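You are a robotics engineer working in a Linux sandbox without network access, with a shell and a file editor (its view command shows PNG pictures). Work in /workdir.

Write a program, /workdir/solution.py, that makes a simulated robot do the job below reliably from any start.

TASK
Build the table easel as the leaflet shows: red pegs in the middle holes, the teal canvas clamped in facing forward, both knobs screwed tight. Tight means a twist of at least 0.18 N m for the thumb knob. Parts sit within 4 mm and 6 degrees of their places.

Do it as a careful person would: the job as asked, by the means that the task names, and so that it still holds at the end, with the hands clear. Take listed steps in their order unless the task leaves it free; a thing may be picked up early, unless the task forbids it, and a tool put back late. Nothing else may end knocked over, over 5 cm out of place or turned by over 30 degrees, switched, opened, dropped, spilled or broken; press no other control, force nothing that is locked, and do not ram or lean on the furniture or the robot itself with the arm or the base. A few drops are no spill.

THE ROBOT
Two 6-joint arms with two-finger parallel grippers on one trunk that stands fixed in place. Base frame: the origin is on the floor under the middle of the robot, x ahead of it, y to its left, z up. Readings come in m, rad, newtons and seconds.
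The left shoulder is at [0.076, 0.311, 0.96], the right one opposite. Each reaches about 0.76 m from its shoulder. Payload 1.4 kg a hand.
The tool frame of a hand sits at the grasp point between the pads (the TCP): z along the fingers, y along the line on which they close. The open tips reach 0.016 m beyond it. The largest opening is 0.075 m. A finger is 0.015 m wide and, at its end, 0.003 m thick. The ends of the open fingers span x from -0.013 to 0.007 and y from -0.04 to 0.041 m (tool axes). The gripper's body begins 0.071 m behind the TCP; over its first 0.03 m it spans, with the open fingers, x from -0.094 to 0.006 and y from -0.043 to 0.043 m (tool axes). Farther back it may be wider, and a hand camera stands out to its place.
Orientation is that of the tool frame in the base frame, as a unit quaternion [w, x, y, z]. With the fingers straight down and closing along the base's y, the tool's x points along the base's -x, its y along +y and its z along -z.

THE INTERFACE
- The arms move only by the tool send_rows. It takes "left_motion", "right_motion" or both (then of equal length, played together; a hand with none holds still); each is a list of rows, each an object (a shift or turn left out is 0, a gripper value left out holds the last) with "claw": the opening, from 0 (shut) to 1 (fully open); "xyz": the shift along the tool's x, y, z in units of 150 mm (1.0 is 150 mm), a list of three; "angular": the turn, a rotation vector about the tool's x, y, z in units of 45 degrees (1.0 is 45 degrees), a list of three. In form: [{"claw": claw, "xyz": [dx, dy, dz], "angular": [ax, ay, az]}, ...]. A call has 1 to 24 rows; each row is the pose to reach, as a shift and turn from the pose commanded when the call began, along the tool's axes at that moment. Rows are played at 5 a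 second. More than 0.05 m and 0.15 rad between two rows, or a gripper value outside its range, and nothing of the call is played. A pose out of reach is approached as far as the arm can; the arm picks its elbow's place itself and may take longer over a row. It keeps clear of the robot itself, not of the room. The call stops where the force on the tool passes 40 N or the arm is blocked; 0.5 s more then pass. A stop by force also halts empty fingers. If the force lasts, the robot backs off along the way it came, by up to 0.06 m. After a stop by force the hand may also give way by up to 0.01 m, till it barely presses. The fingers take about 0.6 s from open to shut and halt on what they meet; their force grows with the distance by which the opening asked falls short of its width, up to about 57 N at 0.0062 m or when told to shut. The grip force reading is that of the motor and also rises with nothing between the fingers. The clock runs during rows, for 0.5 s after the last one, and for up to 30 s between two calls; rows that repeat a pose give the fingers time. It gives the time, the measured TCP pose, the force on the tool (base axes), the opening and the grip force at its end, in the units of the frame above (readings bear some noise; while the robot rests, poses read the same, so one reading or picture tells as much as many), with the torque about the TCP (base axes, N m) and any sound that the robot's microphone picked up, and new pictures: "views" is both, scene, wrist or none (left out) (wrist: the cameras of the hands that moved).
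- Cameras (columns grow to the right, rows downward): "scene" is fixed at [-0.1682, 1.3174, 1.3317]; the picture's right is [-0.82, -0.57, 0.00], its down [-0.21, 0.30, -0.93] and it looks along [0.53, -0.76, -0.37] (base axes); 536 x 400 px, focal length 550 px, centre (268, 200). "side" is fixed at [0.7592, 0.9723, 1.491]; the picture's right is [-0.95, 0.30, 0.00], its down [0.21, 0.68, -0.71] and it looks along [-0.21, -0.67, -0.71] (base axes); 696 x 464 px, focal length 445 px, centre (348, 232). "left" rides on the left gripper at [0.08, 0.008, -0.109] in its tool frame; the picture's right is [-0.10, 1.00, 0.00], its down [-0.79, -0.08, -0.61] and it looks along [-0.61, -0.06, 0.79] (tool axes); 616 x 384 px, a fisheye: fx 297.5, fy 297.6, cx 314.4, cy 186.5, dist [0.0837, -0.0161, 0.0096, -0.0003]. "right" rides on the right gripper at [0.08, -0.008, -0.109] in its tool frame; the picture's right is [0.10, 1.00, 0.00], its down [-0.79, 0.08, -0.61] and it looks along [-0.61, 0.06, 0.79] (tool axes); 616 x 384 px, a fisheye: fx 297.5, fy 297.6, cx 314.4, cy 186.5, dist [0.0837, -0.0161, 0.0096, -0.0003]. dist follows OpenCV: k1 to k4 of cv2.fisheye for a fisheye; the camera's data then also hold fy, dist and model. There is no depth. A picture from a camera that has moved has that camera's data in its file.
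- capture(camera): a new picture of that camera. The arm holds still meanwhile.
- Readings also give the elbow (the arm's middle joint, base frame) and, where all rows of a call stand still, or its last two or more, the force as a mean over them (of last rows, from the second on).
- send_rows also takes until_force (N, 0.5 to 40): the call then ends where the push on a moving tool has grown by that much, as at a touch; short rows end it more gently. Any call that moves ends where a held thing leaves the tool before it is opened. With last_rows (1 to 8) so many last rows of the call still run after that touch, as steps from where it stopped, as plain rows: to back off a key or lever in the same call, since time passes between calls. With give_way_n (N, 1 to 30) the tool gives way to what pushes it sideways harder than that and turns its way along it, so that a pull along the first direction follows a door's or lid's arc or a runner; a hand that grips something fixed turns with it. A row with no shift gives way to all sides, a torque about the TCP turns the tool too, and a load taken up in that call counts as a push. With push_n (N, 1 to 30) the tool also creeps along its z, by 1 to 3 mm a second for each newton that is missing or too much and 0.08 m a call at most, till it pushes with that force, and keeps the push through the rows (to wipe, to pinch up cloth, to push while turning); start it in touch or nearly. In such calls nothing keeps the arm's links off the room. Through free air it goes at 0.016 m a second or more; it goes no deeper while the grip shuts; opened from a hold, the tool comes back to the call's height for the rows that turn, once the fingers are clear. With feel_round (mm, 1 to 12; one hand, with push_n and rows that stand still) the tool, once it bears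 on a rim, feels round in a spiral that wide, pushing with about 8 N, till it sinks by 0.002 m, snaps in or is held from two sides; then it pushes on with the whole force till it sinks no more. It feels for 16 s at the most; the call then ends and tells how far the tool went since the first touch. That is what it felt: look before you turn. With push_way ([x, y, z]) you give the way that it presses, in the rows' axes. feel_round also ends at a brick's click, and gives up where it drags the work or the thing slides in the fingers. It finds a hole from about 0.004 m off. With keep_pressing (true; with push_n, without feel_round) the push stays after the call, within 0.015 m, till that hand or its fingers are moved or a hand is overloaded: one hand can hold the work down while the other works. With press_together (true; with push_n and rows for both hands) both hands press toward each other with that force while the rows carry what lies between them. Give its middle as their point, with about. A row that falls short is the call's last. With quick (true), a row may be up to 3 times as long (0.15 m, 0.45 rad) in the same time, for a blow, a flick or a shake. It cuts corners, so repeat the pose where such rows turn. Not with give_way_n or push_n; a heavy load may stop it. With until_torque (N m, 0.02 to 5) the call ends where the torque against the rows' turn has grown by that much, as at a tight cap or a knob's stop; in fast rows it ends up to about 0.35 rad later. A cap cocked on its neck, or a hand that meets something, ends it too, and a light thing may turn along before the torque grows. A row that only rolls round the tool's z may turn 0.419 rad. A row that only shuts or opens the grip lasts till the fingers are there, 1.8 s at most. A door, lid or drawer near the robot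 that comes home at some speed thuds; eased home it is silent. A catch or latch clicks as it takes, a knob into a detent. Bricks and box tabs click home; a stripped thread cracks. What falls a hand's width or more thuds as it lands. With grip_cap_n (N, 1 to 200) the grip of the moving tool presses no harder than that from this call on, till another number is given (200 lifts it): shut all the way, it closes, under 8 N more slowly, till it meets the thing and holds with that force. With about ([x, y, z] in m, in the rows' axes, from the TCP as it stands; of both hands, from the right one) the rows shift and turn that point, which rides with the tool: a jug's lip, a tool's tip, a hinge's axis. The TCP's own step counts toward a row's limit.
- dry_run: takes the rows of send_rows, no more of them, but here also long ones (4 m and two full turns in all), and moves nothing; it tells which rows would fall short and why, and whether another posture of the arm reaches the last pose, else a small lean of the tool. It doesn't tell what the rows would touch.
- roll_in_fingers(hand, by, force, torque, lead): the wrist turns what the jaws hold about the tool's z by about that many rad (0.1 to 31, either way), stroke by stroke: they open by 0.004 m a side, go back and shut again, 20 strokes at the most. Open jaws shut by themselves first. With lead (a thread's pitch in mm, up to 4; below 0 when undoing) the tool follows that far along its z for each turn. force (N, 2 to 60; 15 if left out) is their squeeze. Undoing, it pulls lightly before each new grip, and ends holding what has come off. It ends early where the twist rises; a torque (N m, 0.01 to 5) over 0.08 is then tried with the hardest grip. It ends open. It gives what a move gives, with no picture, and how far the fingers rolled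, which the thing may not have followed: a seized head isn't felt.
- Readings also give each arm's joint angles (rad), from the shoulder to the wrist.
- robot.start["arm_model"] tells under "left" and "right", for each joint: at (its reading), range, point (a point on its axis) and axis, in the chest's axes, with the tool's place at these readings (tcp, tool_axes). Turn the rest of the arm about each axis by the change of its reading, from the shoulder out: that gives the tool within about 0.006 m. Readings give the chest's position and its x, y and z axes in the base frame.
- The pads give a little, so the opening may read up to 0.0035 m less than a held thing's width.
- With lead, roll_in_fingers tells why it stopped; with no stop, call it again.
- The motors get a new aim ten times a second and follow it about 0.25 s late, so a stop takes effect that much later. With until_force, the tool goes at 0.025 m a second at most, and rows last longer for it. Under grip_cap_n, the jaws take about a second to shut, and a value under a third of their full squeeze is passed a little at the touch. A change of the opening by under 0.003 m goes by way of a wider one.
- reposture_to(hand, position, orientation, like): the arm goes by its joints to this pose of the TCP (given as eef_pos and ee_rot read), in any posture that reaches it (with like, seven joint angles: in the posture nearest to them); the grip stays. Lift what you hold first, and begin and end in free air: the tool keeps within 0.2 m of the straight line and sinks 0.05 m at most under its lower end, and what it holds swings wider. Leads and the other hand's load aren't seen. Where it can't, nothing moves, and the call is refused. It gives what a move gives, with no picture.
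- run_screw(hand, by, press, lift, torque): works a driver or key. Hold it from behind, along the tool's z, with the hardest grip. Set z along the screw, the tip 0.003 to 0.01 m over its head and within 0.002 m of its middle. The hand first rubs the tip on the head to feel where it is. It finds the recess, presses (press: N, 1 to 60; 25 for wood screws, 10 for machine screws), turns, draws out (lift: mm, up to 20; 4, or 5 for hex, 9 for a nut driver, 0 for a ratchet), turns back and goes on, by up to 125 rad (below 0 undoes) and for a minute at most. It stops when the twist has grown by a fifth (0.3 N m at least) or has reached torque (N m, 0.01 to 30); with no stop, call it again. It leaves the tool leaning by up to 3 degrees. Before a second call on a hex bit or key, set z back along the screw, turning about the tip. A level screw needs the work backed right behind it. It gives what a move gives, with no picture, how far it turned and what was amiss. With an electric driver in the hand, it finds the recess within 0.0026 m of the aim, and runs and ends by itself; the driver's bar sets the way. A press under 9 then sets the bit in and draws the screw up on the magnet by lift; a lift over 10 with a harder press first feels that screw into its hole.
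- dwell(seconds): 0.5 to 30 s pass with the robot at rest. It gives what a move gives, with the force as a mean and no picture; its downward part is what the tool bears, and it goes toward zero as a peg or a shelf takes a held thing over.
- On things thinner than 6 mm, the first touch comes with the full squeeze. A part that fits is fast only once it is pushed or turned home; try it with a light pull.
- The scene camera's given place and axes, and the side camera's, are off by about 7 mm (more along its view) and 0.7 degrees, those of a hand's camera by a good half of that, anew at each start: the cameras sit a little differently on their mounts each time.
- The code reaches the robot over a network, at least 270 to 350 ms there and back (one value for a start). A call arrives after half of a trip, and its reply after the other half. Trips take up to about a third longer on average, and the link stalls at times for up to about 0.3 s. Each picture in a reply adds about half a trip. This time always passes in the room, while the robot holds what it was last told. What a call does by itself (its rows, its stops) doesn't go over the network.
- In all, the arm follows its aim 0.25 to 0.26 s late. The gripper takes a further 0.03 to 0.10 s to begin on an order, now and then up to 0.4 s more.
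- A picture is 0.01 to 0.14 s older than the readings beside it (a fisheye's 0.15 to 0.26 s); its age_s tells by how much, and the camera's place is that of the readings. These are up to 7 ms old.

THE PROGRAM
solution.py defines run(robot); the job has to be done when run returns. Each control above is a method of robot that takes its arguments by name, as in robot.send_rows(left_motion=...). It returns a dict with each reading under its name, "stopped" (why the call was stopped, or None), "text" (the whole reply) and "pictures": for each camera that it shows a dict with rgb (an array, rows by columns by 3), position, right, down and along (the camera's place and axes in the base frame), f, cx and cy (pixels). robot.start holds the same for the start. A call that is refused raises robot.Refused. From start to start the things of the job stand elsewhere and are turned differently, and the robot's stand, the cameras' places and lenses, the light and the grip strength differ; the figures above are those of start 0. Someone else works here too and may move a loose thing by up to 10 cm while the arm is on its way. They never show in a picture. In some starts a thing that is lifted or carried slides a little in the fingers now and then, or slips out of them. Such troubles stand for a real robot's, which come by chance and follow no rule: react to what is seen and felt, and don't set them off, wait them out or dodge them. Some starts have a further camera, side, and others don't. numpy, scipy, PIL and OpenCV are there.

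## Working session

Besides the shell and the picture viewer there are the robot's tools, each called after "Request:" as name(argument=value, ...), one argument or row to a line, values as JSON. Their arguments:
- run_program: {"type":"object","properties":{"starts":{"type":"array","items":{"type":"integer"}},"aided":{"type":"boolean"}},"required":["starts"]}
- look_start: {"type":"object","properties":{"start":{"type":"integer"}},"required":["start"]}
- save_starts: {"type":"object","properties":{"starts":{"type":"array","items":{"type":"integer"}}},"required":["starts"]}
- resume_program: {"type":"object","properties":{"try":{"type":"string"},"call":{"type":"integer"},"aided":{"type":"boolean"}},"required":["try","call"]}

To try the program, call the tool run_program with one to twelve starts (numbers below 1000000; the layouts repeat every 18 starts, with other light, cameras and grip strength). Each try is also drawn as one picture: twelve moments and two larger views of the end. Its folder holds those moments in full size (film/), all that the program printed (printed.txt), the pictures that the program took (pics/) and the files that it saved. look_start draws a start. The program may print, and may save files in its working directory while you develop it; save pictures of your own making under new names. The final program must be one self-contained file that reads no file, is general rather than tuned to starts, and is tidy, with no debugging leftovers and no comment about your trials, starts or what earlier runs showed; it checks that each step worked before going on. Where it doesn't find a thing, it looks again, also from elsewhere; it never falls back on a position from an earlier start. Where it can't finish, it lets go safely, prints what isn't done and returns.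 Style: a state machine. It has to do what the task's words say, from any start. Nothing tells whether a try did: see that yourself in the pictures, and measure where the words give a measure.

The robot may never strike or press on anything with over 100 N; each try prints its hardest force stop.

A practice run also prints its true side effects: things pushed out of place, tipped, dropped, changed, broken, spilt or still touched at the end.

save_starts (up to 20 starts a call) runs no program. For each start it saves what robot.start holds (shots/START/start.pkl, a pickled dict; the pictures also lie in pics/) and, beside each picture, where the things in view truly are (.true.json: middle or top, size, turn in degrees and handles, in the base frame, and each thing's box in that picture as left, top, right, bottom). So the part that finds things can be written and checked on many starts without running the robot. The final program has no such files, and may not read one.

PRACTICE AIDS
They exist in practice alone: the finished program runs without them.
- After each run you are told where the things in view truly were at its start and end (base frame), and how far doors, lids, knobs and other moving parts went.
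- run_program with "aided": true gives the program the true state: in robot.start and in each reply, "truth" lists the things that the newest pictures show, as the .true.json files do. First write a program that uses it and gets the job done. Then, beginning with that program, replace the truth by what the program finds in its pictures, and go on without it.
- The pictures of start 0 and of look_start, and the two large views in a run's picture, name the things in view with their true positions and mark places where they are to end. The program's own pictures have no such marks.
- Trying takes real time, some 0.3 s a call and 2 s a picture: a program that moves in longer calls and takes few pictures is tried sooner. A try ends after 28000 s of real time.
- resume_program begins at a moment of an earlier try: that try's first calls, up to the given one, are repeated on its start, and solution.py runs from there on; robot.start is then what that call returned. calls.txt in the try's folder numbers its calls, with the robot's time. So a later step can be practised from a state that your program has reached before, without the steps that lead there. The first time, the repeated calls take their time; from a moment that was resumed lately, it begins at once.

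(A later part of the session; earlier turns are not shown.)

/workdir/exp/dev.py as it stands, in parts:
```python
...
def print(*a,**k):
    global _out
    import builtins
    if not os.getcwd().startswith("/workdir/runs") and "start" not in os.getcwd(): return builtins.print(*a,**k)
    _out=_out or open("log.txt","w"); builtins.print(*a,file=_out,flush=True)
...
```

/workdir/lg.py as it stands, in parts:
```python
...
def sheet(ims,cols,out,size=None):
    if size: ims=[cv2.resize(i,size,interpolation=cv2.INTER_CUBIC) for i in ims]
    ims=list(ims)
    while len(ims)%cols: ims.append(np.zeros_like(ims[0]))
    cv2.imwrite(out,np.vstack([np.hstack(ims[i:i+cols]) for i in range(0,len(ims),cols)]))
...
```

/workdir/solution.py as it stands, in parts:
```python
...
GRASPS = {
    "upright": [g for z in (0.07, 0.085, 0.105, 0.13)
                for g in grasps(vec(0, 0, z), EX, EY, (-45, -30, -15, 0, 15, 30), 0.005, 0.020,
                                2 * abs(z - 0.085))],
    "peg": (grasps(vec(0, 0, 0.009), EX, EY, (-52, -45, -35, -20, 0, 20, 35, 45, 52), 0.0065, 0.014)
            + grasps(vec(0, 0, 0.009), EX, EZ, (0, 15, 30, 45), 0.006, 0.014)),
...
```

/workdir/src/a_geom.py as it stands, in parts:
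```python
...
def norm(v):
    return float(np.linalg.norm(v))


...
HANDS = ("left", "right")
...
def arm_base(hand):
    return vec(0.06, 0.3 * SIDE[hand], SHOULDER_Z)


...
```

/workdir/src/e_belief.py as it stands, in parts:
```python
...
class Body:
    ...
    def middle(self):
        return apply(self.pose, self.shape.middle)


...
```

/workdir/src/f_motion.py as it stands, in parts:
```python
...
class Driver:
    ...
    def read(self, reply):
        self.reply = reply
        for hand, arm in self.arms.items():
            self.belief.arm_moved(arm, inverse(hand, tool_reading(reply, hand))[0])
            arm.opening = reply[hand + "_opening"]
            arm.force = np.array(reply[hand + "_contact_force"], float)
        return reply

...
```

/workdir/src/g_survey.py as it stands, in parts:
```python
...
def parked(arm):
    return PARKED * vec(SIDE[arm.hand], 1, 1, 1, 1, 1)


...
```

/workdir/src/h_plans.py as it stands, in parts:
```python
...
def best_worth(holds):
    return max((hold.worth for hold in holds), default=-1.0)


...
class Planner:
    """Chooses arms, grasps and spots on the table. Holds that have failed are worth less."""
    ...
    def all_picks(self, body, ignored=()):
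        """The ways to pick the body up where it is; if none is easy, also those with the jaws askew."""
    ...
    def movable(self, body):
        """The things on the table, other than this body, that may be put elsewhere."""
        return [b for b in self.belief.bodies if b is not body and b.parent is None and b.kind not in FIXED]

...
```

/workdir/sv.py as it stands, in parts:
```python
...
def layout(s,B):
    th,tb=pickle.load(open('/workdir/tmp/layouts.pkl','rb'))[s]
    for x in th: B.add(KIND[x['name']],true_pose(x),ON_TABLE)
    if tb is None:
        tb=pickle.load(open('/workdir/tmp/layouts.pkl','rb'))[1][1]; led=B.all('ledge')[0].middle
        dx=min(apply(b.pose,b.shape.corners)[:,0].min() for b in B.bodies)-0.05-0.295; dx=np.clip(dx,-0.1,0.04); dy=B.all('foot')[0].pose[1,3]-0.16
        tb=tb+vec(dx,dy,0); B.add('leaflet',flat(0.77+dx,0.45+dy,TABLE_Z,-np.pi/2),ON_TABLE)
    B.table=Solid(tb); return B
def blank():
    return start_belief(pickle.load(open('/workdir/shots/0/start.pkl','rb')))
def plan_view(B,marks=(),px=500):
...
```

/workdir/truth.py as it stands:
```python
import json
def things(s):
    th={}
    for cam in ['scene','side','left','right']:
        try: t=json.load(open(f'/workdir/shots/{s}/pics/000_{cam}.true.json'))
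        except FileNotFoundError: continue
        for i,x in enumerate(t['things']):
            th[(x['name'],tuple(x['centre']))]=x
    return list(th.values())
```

```bash
cd /workdir; cat exp/logger.py exp/dev.py exp/base.py exp/e14.py mock.py sv.py
```

```text
import pickle, time as _time
class Logged:
    def __init__(self, robot):
        self._r=robot; self.calls=0; self.start=robot.start; self.Refused=robot.Refused; self.f=open('log.pkl','wb'); self.put(('start',{},self._slim(robot.start))); self.texts=[]
    def put(self,x): pickle.dump(x,self.f); self.f.flush()
    def _slim(self, r):
        if not isinstance(r,dict): return r
        d=dict(r)
        d['pictures']={k:{**{a:b for a,b in v.items() if a!='rgb'},'png':cv2.imencode('.png',np.ascontiguousarray(v['rgb'][:,:,::-1]))[1].tobytes()} for k,v in (r.get('pictures') or {}).items()}
        return d
    def __getattr__(self, name):
        f=getattr(self._r,name)
        def g(**kw):
            self.calls+=1
            try: r=f(**kw)
            except self.Refused as e:
                self.put((name,kw,'REFUSED '+str(e))); print('REFUSED',name,e); raise
            self.put((name,kw,self._slim(r))); self.last=r; self.texts=self.texts[-3:]+[r.get('text')]
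            return r
        return g
    def note(self, what, data): self.put(('note',{'what':what},data))
    def dump(self): self.f.close()
import pickle, time as _time, os, traceback
KIND={'easel foot':'foot','easel upright':'upright','stop peg':'peg','palette cup':'cup','easel ledge':'ledge','teal canvas':'canvas','canvas clamp':'clamp','head rail':'rail','thumb knob':'knob','peg block':'peg block','canvas block':'canvas block','easel leaflet':'leaflet'}
def true_pose(x):
    c=x['centre'];y=rad(x['yaw']);k=KIND[x['name']]
    if k=='upright': return flat(c[0],c[1],0.747,y)@turn(EX,-np.pi/2)@shift(0,0,-0.1335)@turn(EZ,np.pi)
    if k=='peg': return flat(*c,y)@turn(EX,rad(x['tilt']))@shift(0,0,0.002)
    return flat(c[0],c[1],x['foot_top_z'][0],y)
def down(h,p,tilt,roll=0.0,yaw=0.0):
    d=np.array(p)-arm_base(h); a=np.arctan2(d[1],d[0])+rad(yaw)
    return pose(rotation(EZ*a)@rotation(-EY*rad(tilt))@TOOL_DOWN@rotation(EZ*rad(roll)),p)
def run(robot):
    R=Logged(robot)
    np.set_printoptions(precision=1,suppress=True,linewidth=200,formatter={'float':lambda x:'%6.1f'%x})
    try: main(R)
    except Exception as e: print(traceback.format_exc()); say("FAILED",repr(e))
    finally: R.dump()
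#STATE
import io
class _P(pickle.Pickler):
    def persistent_id(self,o):
        if isinstance(o,Shape): return ('shape',[k for k,v in SHAPES.items() if v is o][0])
        if isinstance(o,View): return ('none',0)
        if type(o).__name__=='Logged': return ('robot',0)
        if isinstance(o,type) and o.__name__ in globals() and globals()[o.__name__] is o: return ('class',o.__name__)
class _U(pickle.Unpickler):
    robot=None
    def persistent_load(self,p): return {'shape':lambda:SHAPES[p[1]],'robot':lambda:self.robot,'class':lambda:globals()[p[1]],'none':lambda:None}[p[0]]()
def freeze(o): f=io.BytesIO(); _P(f).dump(o); return f.getvalue()
def thaw(b,R=None): u=_U(io.BytesIO(b)); u.robot=R; return u.load()
def save_state(R,D,name):
    open('ck_%s.pkl'%name,'wb').write(freeze((R.calls,D))); print('CK',name,'call',R.calls)
def load_state(R,path):
    R.calls,D=thaw(open('/workdir/runs/'+path+'.pkl','rb').read(),R); return D
def show(F): return ' '.join('%s %.2f/%d'%(b.kind[:3],f.quality,f.lines) for b,f in F.items() if f.lines>4)
def delta(A,B_):
    E=inv(A)@B_; return np.r_[E[:3,3]*1e3,np.degrees(rotvec(E))]
def tr(r,name): return [(x['centre'],x['yaw'],x['tilt']) for x in r.get('truth',[]) if KIND[x['name']]==name]
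_out=None
def print(*a,**k):
    global _out
    import builtins
    if not os.getcwd().startswith("/workdir/runs") and "start" not in os.getcwd(): return builtins.print(*a,**k)
    _out=_out or open("log.txt","w"); builtins.print(*a,file=_out,flush=True)
def say(*a):
    import builtins; builtins.print(*a); print(*a)
def _seen(self,arm,view,fits):
    self.last_arm=arm
    print('  look',arm.hand[0],self.robot.calls,show(fits)); self.robot.note('state',(self.robot.calls,freeze(self.belief)))
Hands.seen=_seen
def calibrate(R):
    D=Hands(R); B=D.belief; D.planner=Planner(B); L,Rr=D.arms['left'],D.arms['right']
    th={(x['name'],tuple(x['centre'])):x for x in R.start['truth']}
    V=[View(h,R.start['pictures'][h],a.mount,a.table_colour) for h,a in D.arms.items()]
    for v in V: B.seat_camera(v)
    for a in (Rr,L):
        D.park(D.other(a))
        for q in SURVEY[a.hand]:
            D.travel(a,rad(q)); V.append(D.picture(a)); th.update({(x['name'],tuple(x['centre'])):x for x in R.last['truth']})
    for x in th.values(): B.add(KIND[x['name']],true_pose(x),[0.001,0.001,2e-4,1e-3,1e-3,0.01] if 'leaf' not in x['name'] else [0.005,0.005,2e-3,0.02,1e-3,0.02])
    print(len(th),'things')
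    qs={h:a.q for h,a in D.arms.items()}
    order=sorted(B.bodies,key=lambda b:-b.shape.radius if b.kind!='foot' else -1)
    for v in V:
        o=D.other(D.arms[v.hand]); o.q=parked(o); print(show(B.observe(v,order)))
    B.table=table_outline(B,V)
    for h,a in D.arms.items(): B.arm_moved(a,qs[h])
    D.steps=leaflet_steps(); V.clear()
    return D
def all_picks(D,b):
    K=D.planner.picks(b,b.pose)
    return K+(D.planner.skewed_picks(b,(8,16,24)) if b.kind=='canvas' else [])
def arrange(D,pl):
    B=D.belief; foot=B.all('foot')[0]; places=sum(D.steps,[]); todo=[pl]+[p for p in places if p.body is None and p is not pl]; reaches=[]; t=_time.process_time()
    for p in todo:
        tools=fitting_tools(p,places[:places.index(p)]); tools={a:tools for a in D.arms.values()}
        if p.kind=='canvas':
            K={(h.arm,h.grasp) for h in all_picks(D,B.all('canvas')[0])}; tools={a:[x for x in tools[a] if (a,x[0]) in K] for a in tools}
        reaches.append(Reach(tools))
    t1=_time.process_time(); st=Stands(B,foot); way=st.best(reaches,[]); print('arrange',len(way),way[-1]*vec(1e3,1e3,57.3),np.array([r.at(*way[-1:].T)[0] for r in reaches])*10,[b.kind for b in st.in_the_way(way)],'t %.1f %.1f'%(t1-t,_time.process_time()-t1))
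    path=[flat(x,y,TABLE_Z,yaw) for x,y,yaw in way]
    while len(path)>1:
        h,n=sliding_hold(D.planner,foot,path); print(' hold',h.arm.hand,GRASPS['foot'].index(h.grasp),n); D.slide(foot,h,path[:n]); path=path[n-1:]
def seat_of(D,pl): return D.belief.all('foot')[0].pose@pl.local
def fetch(D,b,pl):
    P=D.planner
    for _ in range(3):
        F=P.fittings(b,pl,seat_of(D,pl)); K=all_picks(D,b); pr=P.pairs(K,F); print('fetch',b.kind,len(F),len(K),pr and (pr[0][0],pr[0][1].arm.hand,GRASPS[b.kind].index(pr[0][1].grasp)))
        if pr and pr[0][0]>0.8: break
        s=P.stopover(b,K,F)
        if pr and (not s or s[0]<pr[0][0]+0.2): break
        print(' stop',s[0],s[2][:3,3]*1e3); D.pick(b,s[1][1]); D.set_down(b,s[2])
    D.pick(b,pr[0][1])
def retrack(D,arm):
    "dev only: take the truth"
    r=D.robot.capture(camera=arm.hand); B=D.belief
    for k in set(KIND[x['name']] for x in r['truth'])-{'leaflet'}:
        xs=[x for x in r['truth'] if KIND[x['name']]==k]; bs=[b for b in B.all(k) if b.parent is None]
        for x in xs:
            if bs and min(norm(np.array(x['centre'])-b.middle) for b in B.all(k))>0.004 and x['foot_top_z'][0]<0.75:
                b=min(bs,key=lambda b:norm(np.array(x['centre'])-b.middle)+(min(norm(np.array(y['centre'])-b.middle) for y in xs)<0.004)); print('truth',k,x['centre'],x['yaw'],x['tilt'],'moved',(np.array(x['centre'])-b.middle)*1e3); B.put(b,None,true_pose(x),ON_TABLE)
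BITE={'upright':0.008,'peg':0.008,'ledge':0.02,'clamp':0.02,'rail':0.006,'cup':0.006,'canvas':0.003,'knob':0.002}
def install(D,pl,name,go=True):
    B=D.belief; P=D.planner; free=[b for b in B.all(pl.kind) if not b.built_in]
    F=P.fittings(free[0],pl,seat_of(D,pl)); print('==',name,D.robot.calls)
    if not F or F[0].worth<0.35 or pl.kind=='canvas' and not P.pairs(all_picks(D,free[0]),F):
        arrange(D,pl); save_state(D.robot,D,'pre_'+name); F=P.fittings(free[0],pl,seat_of(D,pl))
    b=max(free,key=lambda b:(P.pairs(all_picks(D,b),F)+[(0,)])[0][0])
    for _ in range(3):
        try:
            D.F=None; fetch(D,b,pl); D.F=Fitting(D,b,pl); go and D.F.approach(); break
        except Trouble as e:
            say('TROUBLE',e); arm=b.parent or D.last_arm
            if b.parent and arm.opening>0.004 or 'no clear' in str(e): raise
            B.put(b,None,laid_flat(b,b.pose),ON_TABLE); D.jaws_to(arm,0.05); retrack(D,arm)
    save_state(D.robot,D,'at_'+name)
def finish(D,name):
    F=D.F; pl=F.place; F.enter(BITE[pl.kind])
    if pl.entry>0.04: F.advance(pl.entry-0.04,0.0); F.recheck()
    F.advance(-0.001,1.0 if pl.kind in('upright','peg') else 0.0); F.recheck(); F.release(); F.body.built_in=True; pl.body=F.body; D.withdraw(F.arm); save_state(D.robot,D,name)
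def sequence(R,D,first,last):
    places=sum(D.steps,[])
    for k in range(first,last):
        pl=places[k]; name=pl.kind+str(k); install(D,pl,name); finish(D,name)
def survey(R):
    D=Hands(R); B=D.belief; D.planner=Planner(B); L,Rr=D.arms['left'],D.arms['right']
    th={(x['name'],tuple(x['centre'])):x for x in R.start['truth']}
    V=[View(D.arms,h,R.start['pictures'][h]) for h in HANDS]
    for v in V: B.seat_camera(v)
    for a in (Rr,L):
        D.park(D.other(a))
        for q in SURVEY[a.hand]:
            D.travel(a,rad(q)); V.append(D.picture(a))
    qs={h:a.q for h,a in D.arms.items()}
    say('missing',take_stock(B,V))
    for h,a in D.arms.items(): B.arm_moved(a,qs[h])
    return D
TOP={'knob':vec(0,0,0.02),'cup':vec(0,0,0.028),'rail':vec(0,0,0.012),'clamp':vec(0,-0.005,0.017),'canvas block':vec(0.06,-0.02,0.026),'peg block':vec(0,0,0.026)}
def main(R):
    D=survey(R); B=D.belief; P=D.planner; save_state(R,D,'cal'); rnd=np.random.default_rng(int(R.start['left_eef_pos'][0]*1e4))
    for b in sorted([b for b in B.bodies if b.kind in TOP and b.kind!='peg block'],key=lambda b:-list(TOP).index(b.kind)):
        rest=[o for o in B.bodies if o is not b and not (o.kind=='canvas' and b.kind=='canvas block')]
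        for a in rad(vec(180,155,205,130,230,105,255,80,280)):
            way=0.035*vec(np.cos(a),np.sin(a),0); path=np.array([moved(b.pose,s*way) for s in (0.3,0.6,1)])
            if min(shape_gap(b.shape,path,o.shape,o.pose,0.03).min() for o in rest)<0.006 or B.table.depth(apply(path[-1],b.shape.corners)).max()>-0.02: continue
            back=rnd.choice([0,0.004]) if b.kind=='knob' else 0
            pt=apply(b.pose,TOP[b.kind])-back*unit(way)
            if b.kind=='cup': pt=pt-0.004*EZ
            opts=[o for o in P.presses(b,pt,way) if o[2][2,2]>-0.72 and abs(o[2][2,1])>0.5 and o[0]>0.1]
            if not opts: continue
            w,arm,T=opts[0]; f=float(rnd.choice([2.0,3.5,5.0])); k=b.kind
            before=None
            try:
                n=R.calls; D.drag(b,arm,T,way,f)
            except Trouble as e: say('TROUBLE',e); D.line(arm,moved(arm.tool(),0.04*EZ))
            B.loosen(b,(0.015,0.015,0,0,0,0.2)); old=b.middle; D.look(arm)
            near=min(tr(R.last,k),key=lambda x:norm(np.array(x[0])-b.middle),default=None)
            st=min([x for x in tr(R.start,k)]+[([9,9,9],0,0)],key=lambda x:norm(np.array(x[0])-old))
            say(k,'r %.0f f %.1f back %d tilt %.0f'%(norm((pt-arm_base(arm.hand))[:2])*1e3,f,back*1e3,np.degrees(np.arccos(-T[2,2]))),'way',(way[:2]*1e3).round().tolist(),'seen',((b.middle-old)[:2]*1e3).round().tolist(),'tilt',near and near[2],'call',n)
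            if k=='canvas block':
                for c in B.all('canvas'): B.put(c,None,b.pose@IN_GROOVE,ON_TABLE)
            break
# a kinematic stand-in for the robot: catches crashes of the code, shows planning failures
exec(open("/workdir/dev.py").read())
import time as _time
class Mock:
    class Refused(Exception): pass
    def __init__(s,start):
        s.start=start; s.calls=0; s.T={h:tool_reading(start,h) for h in HANDS}; s.open={h:0.0749 for h in HANDS}; s.t=0; s.last={}; s.texts=['','']; s.width=lambda h:0.02
    def reply(s):
        r={'stopped':None,'text':'','time_s':s.t,'truth':[]}
        for h in HANDS:
            q=Rotation.from_matrix(s.T[h][:3,:3]).as_quat(); r.update({h+'_eef_pos':s.T[h][:3,3],h+'_ee_rot':[q[3],*q[:3]],h+'_opening':s.open[h],h+'_contact_force':[0,0,0],h+'_wrist_torque':[0,0,0]})
        s.last=r; s.calls+=1; return r
    def send_rows(s,**kw):
        h=[k for k in kw if 'motion' in k][0][:-7]; rows=kw[h+'_motion']; last=np.eye(4); assert 0<len(rows)<=24
        for row in rows:
            T=pose(rotation(np.array(row['angular'])*np.pi/4),np.array(row['xyz'])*0.15); d,a=apart(last,T); assert d<0.05 and a<0.15,(d,a); last=T
        s.T[h]=s.T[h]@last; s.t+=0.2*len(rows)+0.9
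        if 'claw' in row: s.open[h]=row['claw']*0.0749 if row['claw']>0 else s.width(h)
        return s.reply()
    def reposture_to(s,hand,position,orientation): return s.reply()
    def roll_in_fingers(s,**k): return s.reply()
    def capture(s,camera): s.t+=0.4; return s.reply()
    def note(s,*a): pass
DROOP=np.zeros(6); WEIGHT={}
_route=Room.route
def route(s,a,b,r):
    t=_time.process_time(); w=_route(s,a,b,r); t=_time.process_time()-t
    if t>1.0 or w is None: print('   route',w and len(w),'%.1f s'%t,s.gaps([a,b])*1e3)
    return w
Room.route=route
exec(open("/workdir/dev.py").read())
def survey_data(run):
    L=load(run); st=L[0][2]; B=start_belief(st); th={(x['name'],tuple(x['centre'])):x for x in st.get('truth',[])}
    V=[view_of(B,h,st['pictures'][h]) for h in HANDS]
    for name,kw,r in L[1:]:
        if name=='capture':
            h=kw['camera']; V.append(view_of(B,h,r['pictures'][h])); th.update({(x['name'],tuple(x['centre'])):x for x in r.get('truth',[])})
            if len(V)==14: break
        elif name=='send_rows':
            for h in HANDS: B.arms[h].q=inverse(h,meas(r,h))[0]
    return B,V,list(th.values()),st
RUNS=['018_start%d'%s for s in (19,20,21,22,23,25,26,28,30,31,32,33)]
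def compare(B,th):
    F=[true_pose(x) for x in th if KIND[x['name']]=='foot'][0]; A=F@inv(B.all('foot')[0].pose); out=[]
    for x in th:
        k=KIND[x['name']]; T=true_pose(x); m=apply(T,SHAPES[k].middle)
        if not B.all(k): out.append('%s MISSING'%k); continue
        b=min(B.all(k),key=lambda b:norm(apply(A,b.middle)-m)); E=inv(T)@A@b.pose
        ang=np.degrees(np.arccos(np.clip(E[2,2],-1,1)) if k in ROUND else min(norm(rotvec(E@s)) for s in SPINS[k]))
        d=norm(apply(A,b.middle)-m)*1e3
        out.append('%s %.0f/%.0f%s'%(k[:3],d,ang,' <<<<' if d>10 or ang>10 else ''))
    return ' '.join(out)
import pickle
def layout(s,B):
    th,tb=pickle.load(open('/workdir/tmp/layouts.pkl','rb'))[s]
    for x in th: B.add(KIND[x['name']],true_pose(x),ON_TABLE)
    if tb is None:
        tb=pickle.load(open('/workdir/tmp/layouts.pkl','rb'))[1][1]; led=B.all('ledge')[0].middle
        dx=min(apply(b.pose,b.shape.corners)[:,0].min() for b in B.bodies)-0.05-0.295; dx=np.clip(dx,-0.1,0.04); dy=B.all('foot')[0].pose[1,3]-0.16
        tb=tb+vec(dx,dy,0); B.add('leaflet',flat(0.77+dx,0.45+dy,TABLE_Z,-np.pi/2),ON_TABLE)
    B.table=Solid(tb); return B
def blank():
    return start_belief(pickle.load(open('/workdir/shots/0/start.pkl','rb')))
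def plan_view(B,marks=(),px=500):
    im=np.full((int(0.85*px),int(1.5*px),3),255,np.uint8); f=lambda P:np.round(np.c_[(0.95-P[:,1])*px,(0.98-P[:,0])*px]).astype(np.int32)
    cv2.fillConvexPoly(im,cv2.convexHull(f(B.table.corners)),(200,230,200))
    col={'peg':(0,0,255),'knob':(0,0,0),'cup':(150,150,150),'canvas':(150,150,0),'clamp':(60,60,140),'leaflet':(220,220,220),'peg block':(40,80,120),'canvas block':(40,80,120)}
    for b in sorted(B.bodies,key=lambda b:b.middle[2]):
        for s in b.shape.solids: cv2.fillConvexPoly(im,cv2.convexHull(f(apply(b.pose,s.corners))),col.get(b.kind,(80,170,230)))
    for h in HANDS: cv2.circle(im,tuple(f(arm_base(h)[None])[0].tolist()),int(0.69*px),(255,0,0),1)
    for b,t in marks: p=tuple(f(b.middle[None])[0].tolist()); cv2.circle(im,p,16,(255,0,255),2); cv2.putText(im,t,(p[0]+16,p[1]),0,0.5,(255,0,255))
    return im
```

```bash
cd /workdir; cat dev.py; cat ed.py; cat t14.py; ls runs | tail -30; df -h /workdir | tail -1
```

```text
# offline helpers that work with the real modules
import sys; sys.path.insert(0,'/workdir/src')
from lg import *
import glob,os
import re
for _f in sorted(glob.glob('/workdir/src/*.py')): exec(compile(re.sub(r'^from [a-z]_\w+ import \*','',open(_f).read(),flags=re.M),_f,'exec'))
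from truth import things
import time
import time as _time
KIND={'easel foot':'foot','easel upright':'upright','stop peg':'peg','palette cup':'cup','easel ledge':'ledge','teal canvas':'canvas','canvas clamp':'clamp','head rail':'rail','thumb knob':'knob','peg block':'peg block','canvas block':'canvas block','easel leaflet':'leaflet'}
def true_pose(x):
    c=x['centre'];y=rad(x['yaw']);k=KIND[x['name']]
    if k=='upright': return flat(c[0],c[1],0.747,y)@turn(EX,-np.pi/2)@shift(0,0,-0.1335)
    if k=='peg': return flat(*c,y)@turn(EX,PEGSIGN*rad(x['tilt']))@shift(0,0,0.002)
    return flat(c[0],c[1],x['foot_top_z'][0],y)
PEGSIGN=-1
def pic(p): return {**p,'rgb':img(p)[:,:,::-1]} if 'png' in p else p
def overlay(B,view,s=2,bodies=None,box=None,gamma=0.75,fingers=False,none=False):
    im=cv2.resize((255*(view.image[:,:,::-1]/255).clip(0,1)**gamma).astype(np.uint8),None,fx=s,fy=s,interpolation=cv2.INTER_CUBIC)
    C=B.camera(view); eye=C[:3,3]
    items=[(b.shape,b.pose,B.scenery(view,b)) for b in (bodies or B.bodies)]
    if none: items=[]
    if fingers: items+=[(sh,T,[]) for sh,T in B.arms[view.hand].gripper()]
    for sh,T,oth in items:
        k,P,_,_=sh.edges_seen_from(apply(inv(T),eye)); P=P[~sh.hides(apply(inv(T),eye),sh.points[k],-0.0003)]; P=apply(T,P); P=P[~hidden(eye,P,oth,0)]
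        Pc=apply(inv(C),P); Pc=Pc[Pc[:,2]>0.01]
        for u in (view.project(Pc)+.5)*s-.5:
            if 0<=u[0]<im.shape[1]-1 and 0<=u[1]<im.shape[0]-1: cv2.circle(im,(int(round(u[0])),int(round(u[1]))),1 if s>2.5 else 0,(255,255,0),-1)
    if box: im=im[int(box[1]*s):int(box[3]*s),int(box[0]*s):int(box[2]*s)]
    return im
def start_belief(r):
    B=Belief({h:inv(meas(r,h))@camera_pose(r['pictures'][h]) for h in HANDS})
    for h in HANDS: B.arms[h].q=inverse(h,meas(r,h))[0]
    return B
def view_of(B,h,p):
    a=B.arms[h]; v=View(B.arms,h,pic(p)); a.table_colour=v.table_colour; return v
exec(open('/workdir/exp/dev.py').read())
import functools
@functools.lru_cache(3)
def looks(run):
    """(call index, hand, picture, belief after the look)"""
    out=[]; last=None
    for name,kw,r in load(run):
        if name=='capture': last=(kw['camera'],r['pictures'][kw['camera']])
        if name=='note' and kw['what']=='state' and last: out.append((r[0],*last,r[1])); last=None
    return out
def scene_at(item):
    n,h,p,st=item; B=thaw(st); return B,view_of(B,h,p)
def film(run,calls,s=1.25,cols=2,out='tmp/a.png',box=None,raw=False):
    ims=[]
    for it in looks(run):
        if it[0] in calls:
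            B,v=scene_at(it); bx=box[it[0]] if isinstance(box,dict) else box
            im=np.ascontiguousarray(overlay(B,v,s,box=bx,none=raw))
            cv2.putText(im,'%d %s'%(it[0],it[1]),(5,20),0,0.6,(0,255,255),2); ims.append(im)
    sheet(ims,cols,out)
def closeups(runs,kind,point,size=0.03,n=6,px=300,out='tmp/a.png',cols=6,cond=None,lines=True,gamma=0.75):
    """the nearest unhidden views of a point of a part, as virtual pinhole crops"""
    C_=[]
    for run in runs:
        for it in looks(run):
            B=thaw(it[3]); a=B.arms[it[1]]; v=a.lens; C=a.tool()@a.camera_in_tool()
            for b in B.all(kind):
                P=apply(b.pose,point); c=apply(inv(C),P)
                if c[2]<0.02 or not v.inside(v.project(c),25) or hidden(C[:3,3],P[None],[(o.shape,o.pose) for o in B.bodies if o is not b],0.003)[0]: continue
                d=unit(apply(inv(b.pose),C[:3,3])-point)
                if cond and not cond(b,d): continue
                C_.append((norm(c),d,run,it,B.bodies.index(b)))
    C_.sort(key=lambda x:x[0]); ch=[]
    for c in C_:
        if all(norm(c[1]-o[1])>0.2 for o in ch): ch.append(c)
    ims=[]
    for dist,d,run,it,k in ch[:n]:
        B,v=scene_at(it); b=B.bodies[k]; C=B.camera(v); eye=C[:3,3]; P=apply(b.pose,point)
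        F=frame(eye,P-eye,-b.pose[:3,2] if abs(d[2])<0.9 else b.pose[:3,1]); u=(np.arange(px)-px/2+.5)/px*size
        G=np.dstack([*np.meshgrid(u,u),np.full((px,px),dist)])
        im=sample(np.array(pic(it[2])['rgb'],np.float32),v.project(apply(inv(C)@F,G)),cv2.INTER_LANCZOS4); im=np.ascontiguousarray((255*(im[:,:,::-1]/255).clip(0,1)**gamma).astype(np.uint8))
        if lines:
            kk,Q,_,_=b.shape.edges_seen_from(apply(inv(b.pose),eye)); Q=Q[~b.shape.hides(apply(inv(b.pose),eye),b.shape.points[kk],-0.0003)]; Q=apply(inv(F)@b.pose,Q)
            for x,y in Q[:,:2]/Q[:,2:]*dist/size*px+px/2: cv2.circle(im,(int(x),int(y)),1,(255,255,0),-1)
        cv2.putText(im,'%s %d d%.0f'%(run[5:],it[0],dist*1e3),(3,12),0,0.4,(0,255,255)); ims.append(im)
    sheet(ims,cols,out)
Arm.recent={}
def sub(f,*pairs):
    f='/workdir/'+f; s=open(f).read()
    for a,b in zip(pairs[::2],pairs[1::2]):
        assert a in s,(f,a); s=s.replace(a,b)
    open(f,'w').write(s)
from dev import *
import time as _time
exec(open('exp/base.py').read())
D=thaw(open('runs/010_start0/ck_u1.pkl','rb').read())[1]; B=D.belief
def fake(foot,h,path): foot.local=path[-1]
D.slide=fake
c=B.all('canvas')[0]; print([(h.arm.hand[0],GRASPS['canvas'].index(h.grasp),round(h.skew*57),round(float(h.worth),2)) for h in all_picks(D,c)][:12])
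places=sum(D.steps,[]); print([GRASPS['canvas'].index(t[0]) for t in fitting_tools(places[5],places[:5])])
arrange(D,D.steps[1][0])
011_start5
012_start0
012_start10
012_start5
013_start5
014_start10
014_start5
015_start5
016_start5
017_start5
018_start19
018_start20
018_start21
018_start22
018_start23
018_start25
018_start26
018_start28
018_start30
018_start31
018_start32
018_start33
019_start0
019_start11
019_start16
019_start17
019_start25
019_start32
019_start6
019_start9
/dev/vda        252G  3.2G   78G   4% /
```

```bash
cd /workdir; export OMP_NUM_THREADS=1 OPENBLAS_NUM_THREADS=1; cat > t15.py <<'E'
exec(open('sv.py').read())
import sys
for s in range(18):
    B=layout(s,blank()); P=Planner(B); out=[]; t=_time.process_time()
    for a in B.arms.values(): a.q=parked(a)
    for b in B.bodies:
        if b.kind in GRASPS and b.kind!='foot':
            K=P.all_picks(b); w=best_worth(K)
            if w<0.55:
                K2=P.all_picks(b,ignored=P.movable(b)); 
                r=min(norm((b.middle-arm_base(h))[:2]) for h in HANDS)
                out.append('%s r%.3f w%.2f/%.2f%s'%(b.kind,r,w,best_worth(K2),' skew%.0f'%np.degrees(K2[0].skew) if K2 and K2[0].skew else ''))
    print(s,'%.1f'%(_time.process_time()-t),'; '.join(out),flush=True)
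E
python3 t15.py
```

```text
0 3.7 peg r0.726 w-1.00/-1.00; knob r0.717 w-1.00/-1.00
1 2.6 
2 2.4 knob r0.699 w-1.00/-1.00
3 3.5 
4 2.9 
5 2.9 
6 3.7 knob r0.661 w-1.00/0.98
7 3.4 canvas r0.731 w-1.00/-1.00
8 3.1 
9 2.3 knob r0.719 w-1.00/-1.00
10 4.7 cup r0.646 w-1.00/-1.00; knob r0.689 w-1.00/-1.00
11 6.0 rail r0.704 w-1.00/-1.00
12 2.3 
13 7.0 peg r0.678 w-1.00/-1.00; clamp r0.696 w-1.00/-1.00; knob r0.642 w-1.00/-1.00
14 3.1 canvas r0.721 w-1.00/-1.00
15 2.4 
16 3.5 knob r0.717 w-1.00/-1.00
17 2.7 cup r0.692 w-1.00/0.72
```

```bash
cd /workdir; export OMP_NUM_THREADS=1 OPENBLAS_NUM_THREADS=1; cat > t16.py <<'E'
exec(open('sv.py').read())
import sys
ims=[]
for s in (0,2,7,9,10,11,13,14,16):
    B=layout(s,blank()); P=Planner(B); marks=[]
    for a in B.arms.values(): a.q=parked(a)
    for b in B.bodies:
        if b.kind in GRASPS and b.kind!='foot' and b.middle[0]>0.55:
            if best_worth(P.all_picks(b,ignored=P.movable(b)))<0.3: marks.append((b,b.kind))
    im=plan_view(B,marks,px=440); cv2.putText(im,str(s),(5,25),0,0.9,(0,0,0),2); ims.append(im)
sheet(ims,3,'tmp/a.png')
E
python3 t16.py
```

```text
(no output)
```

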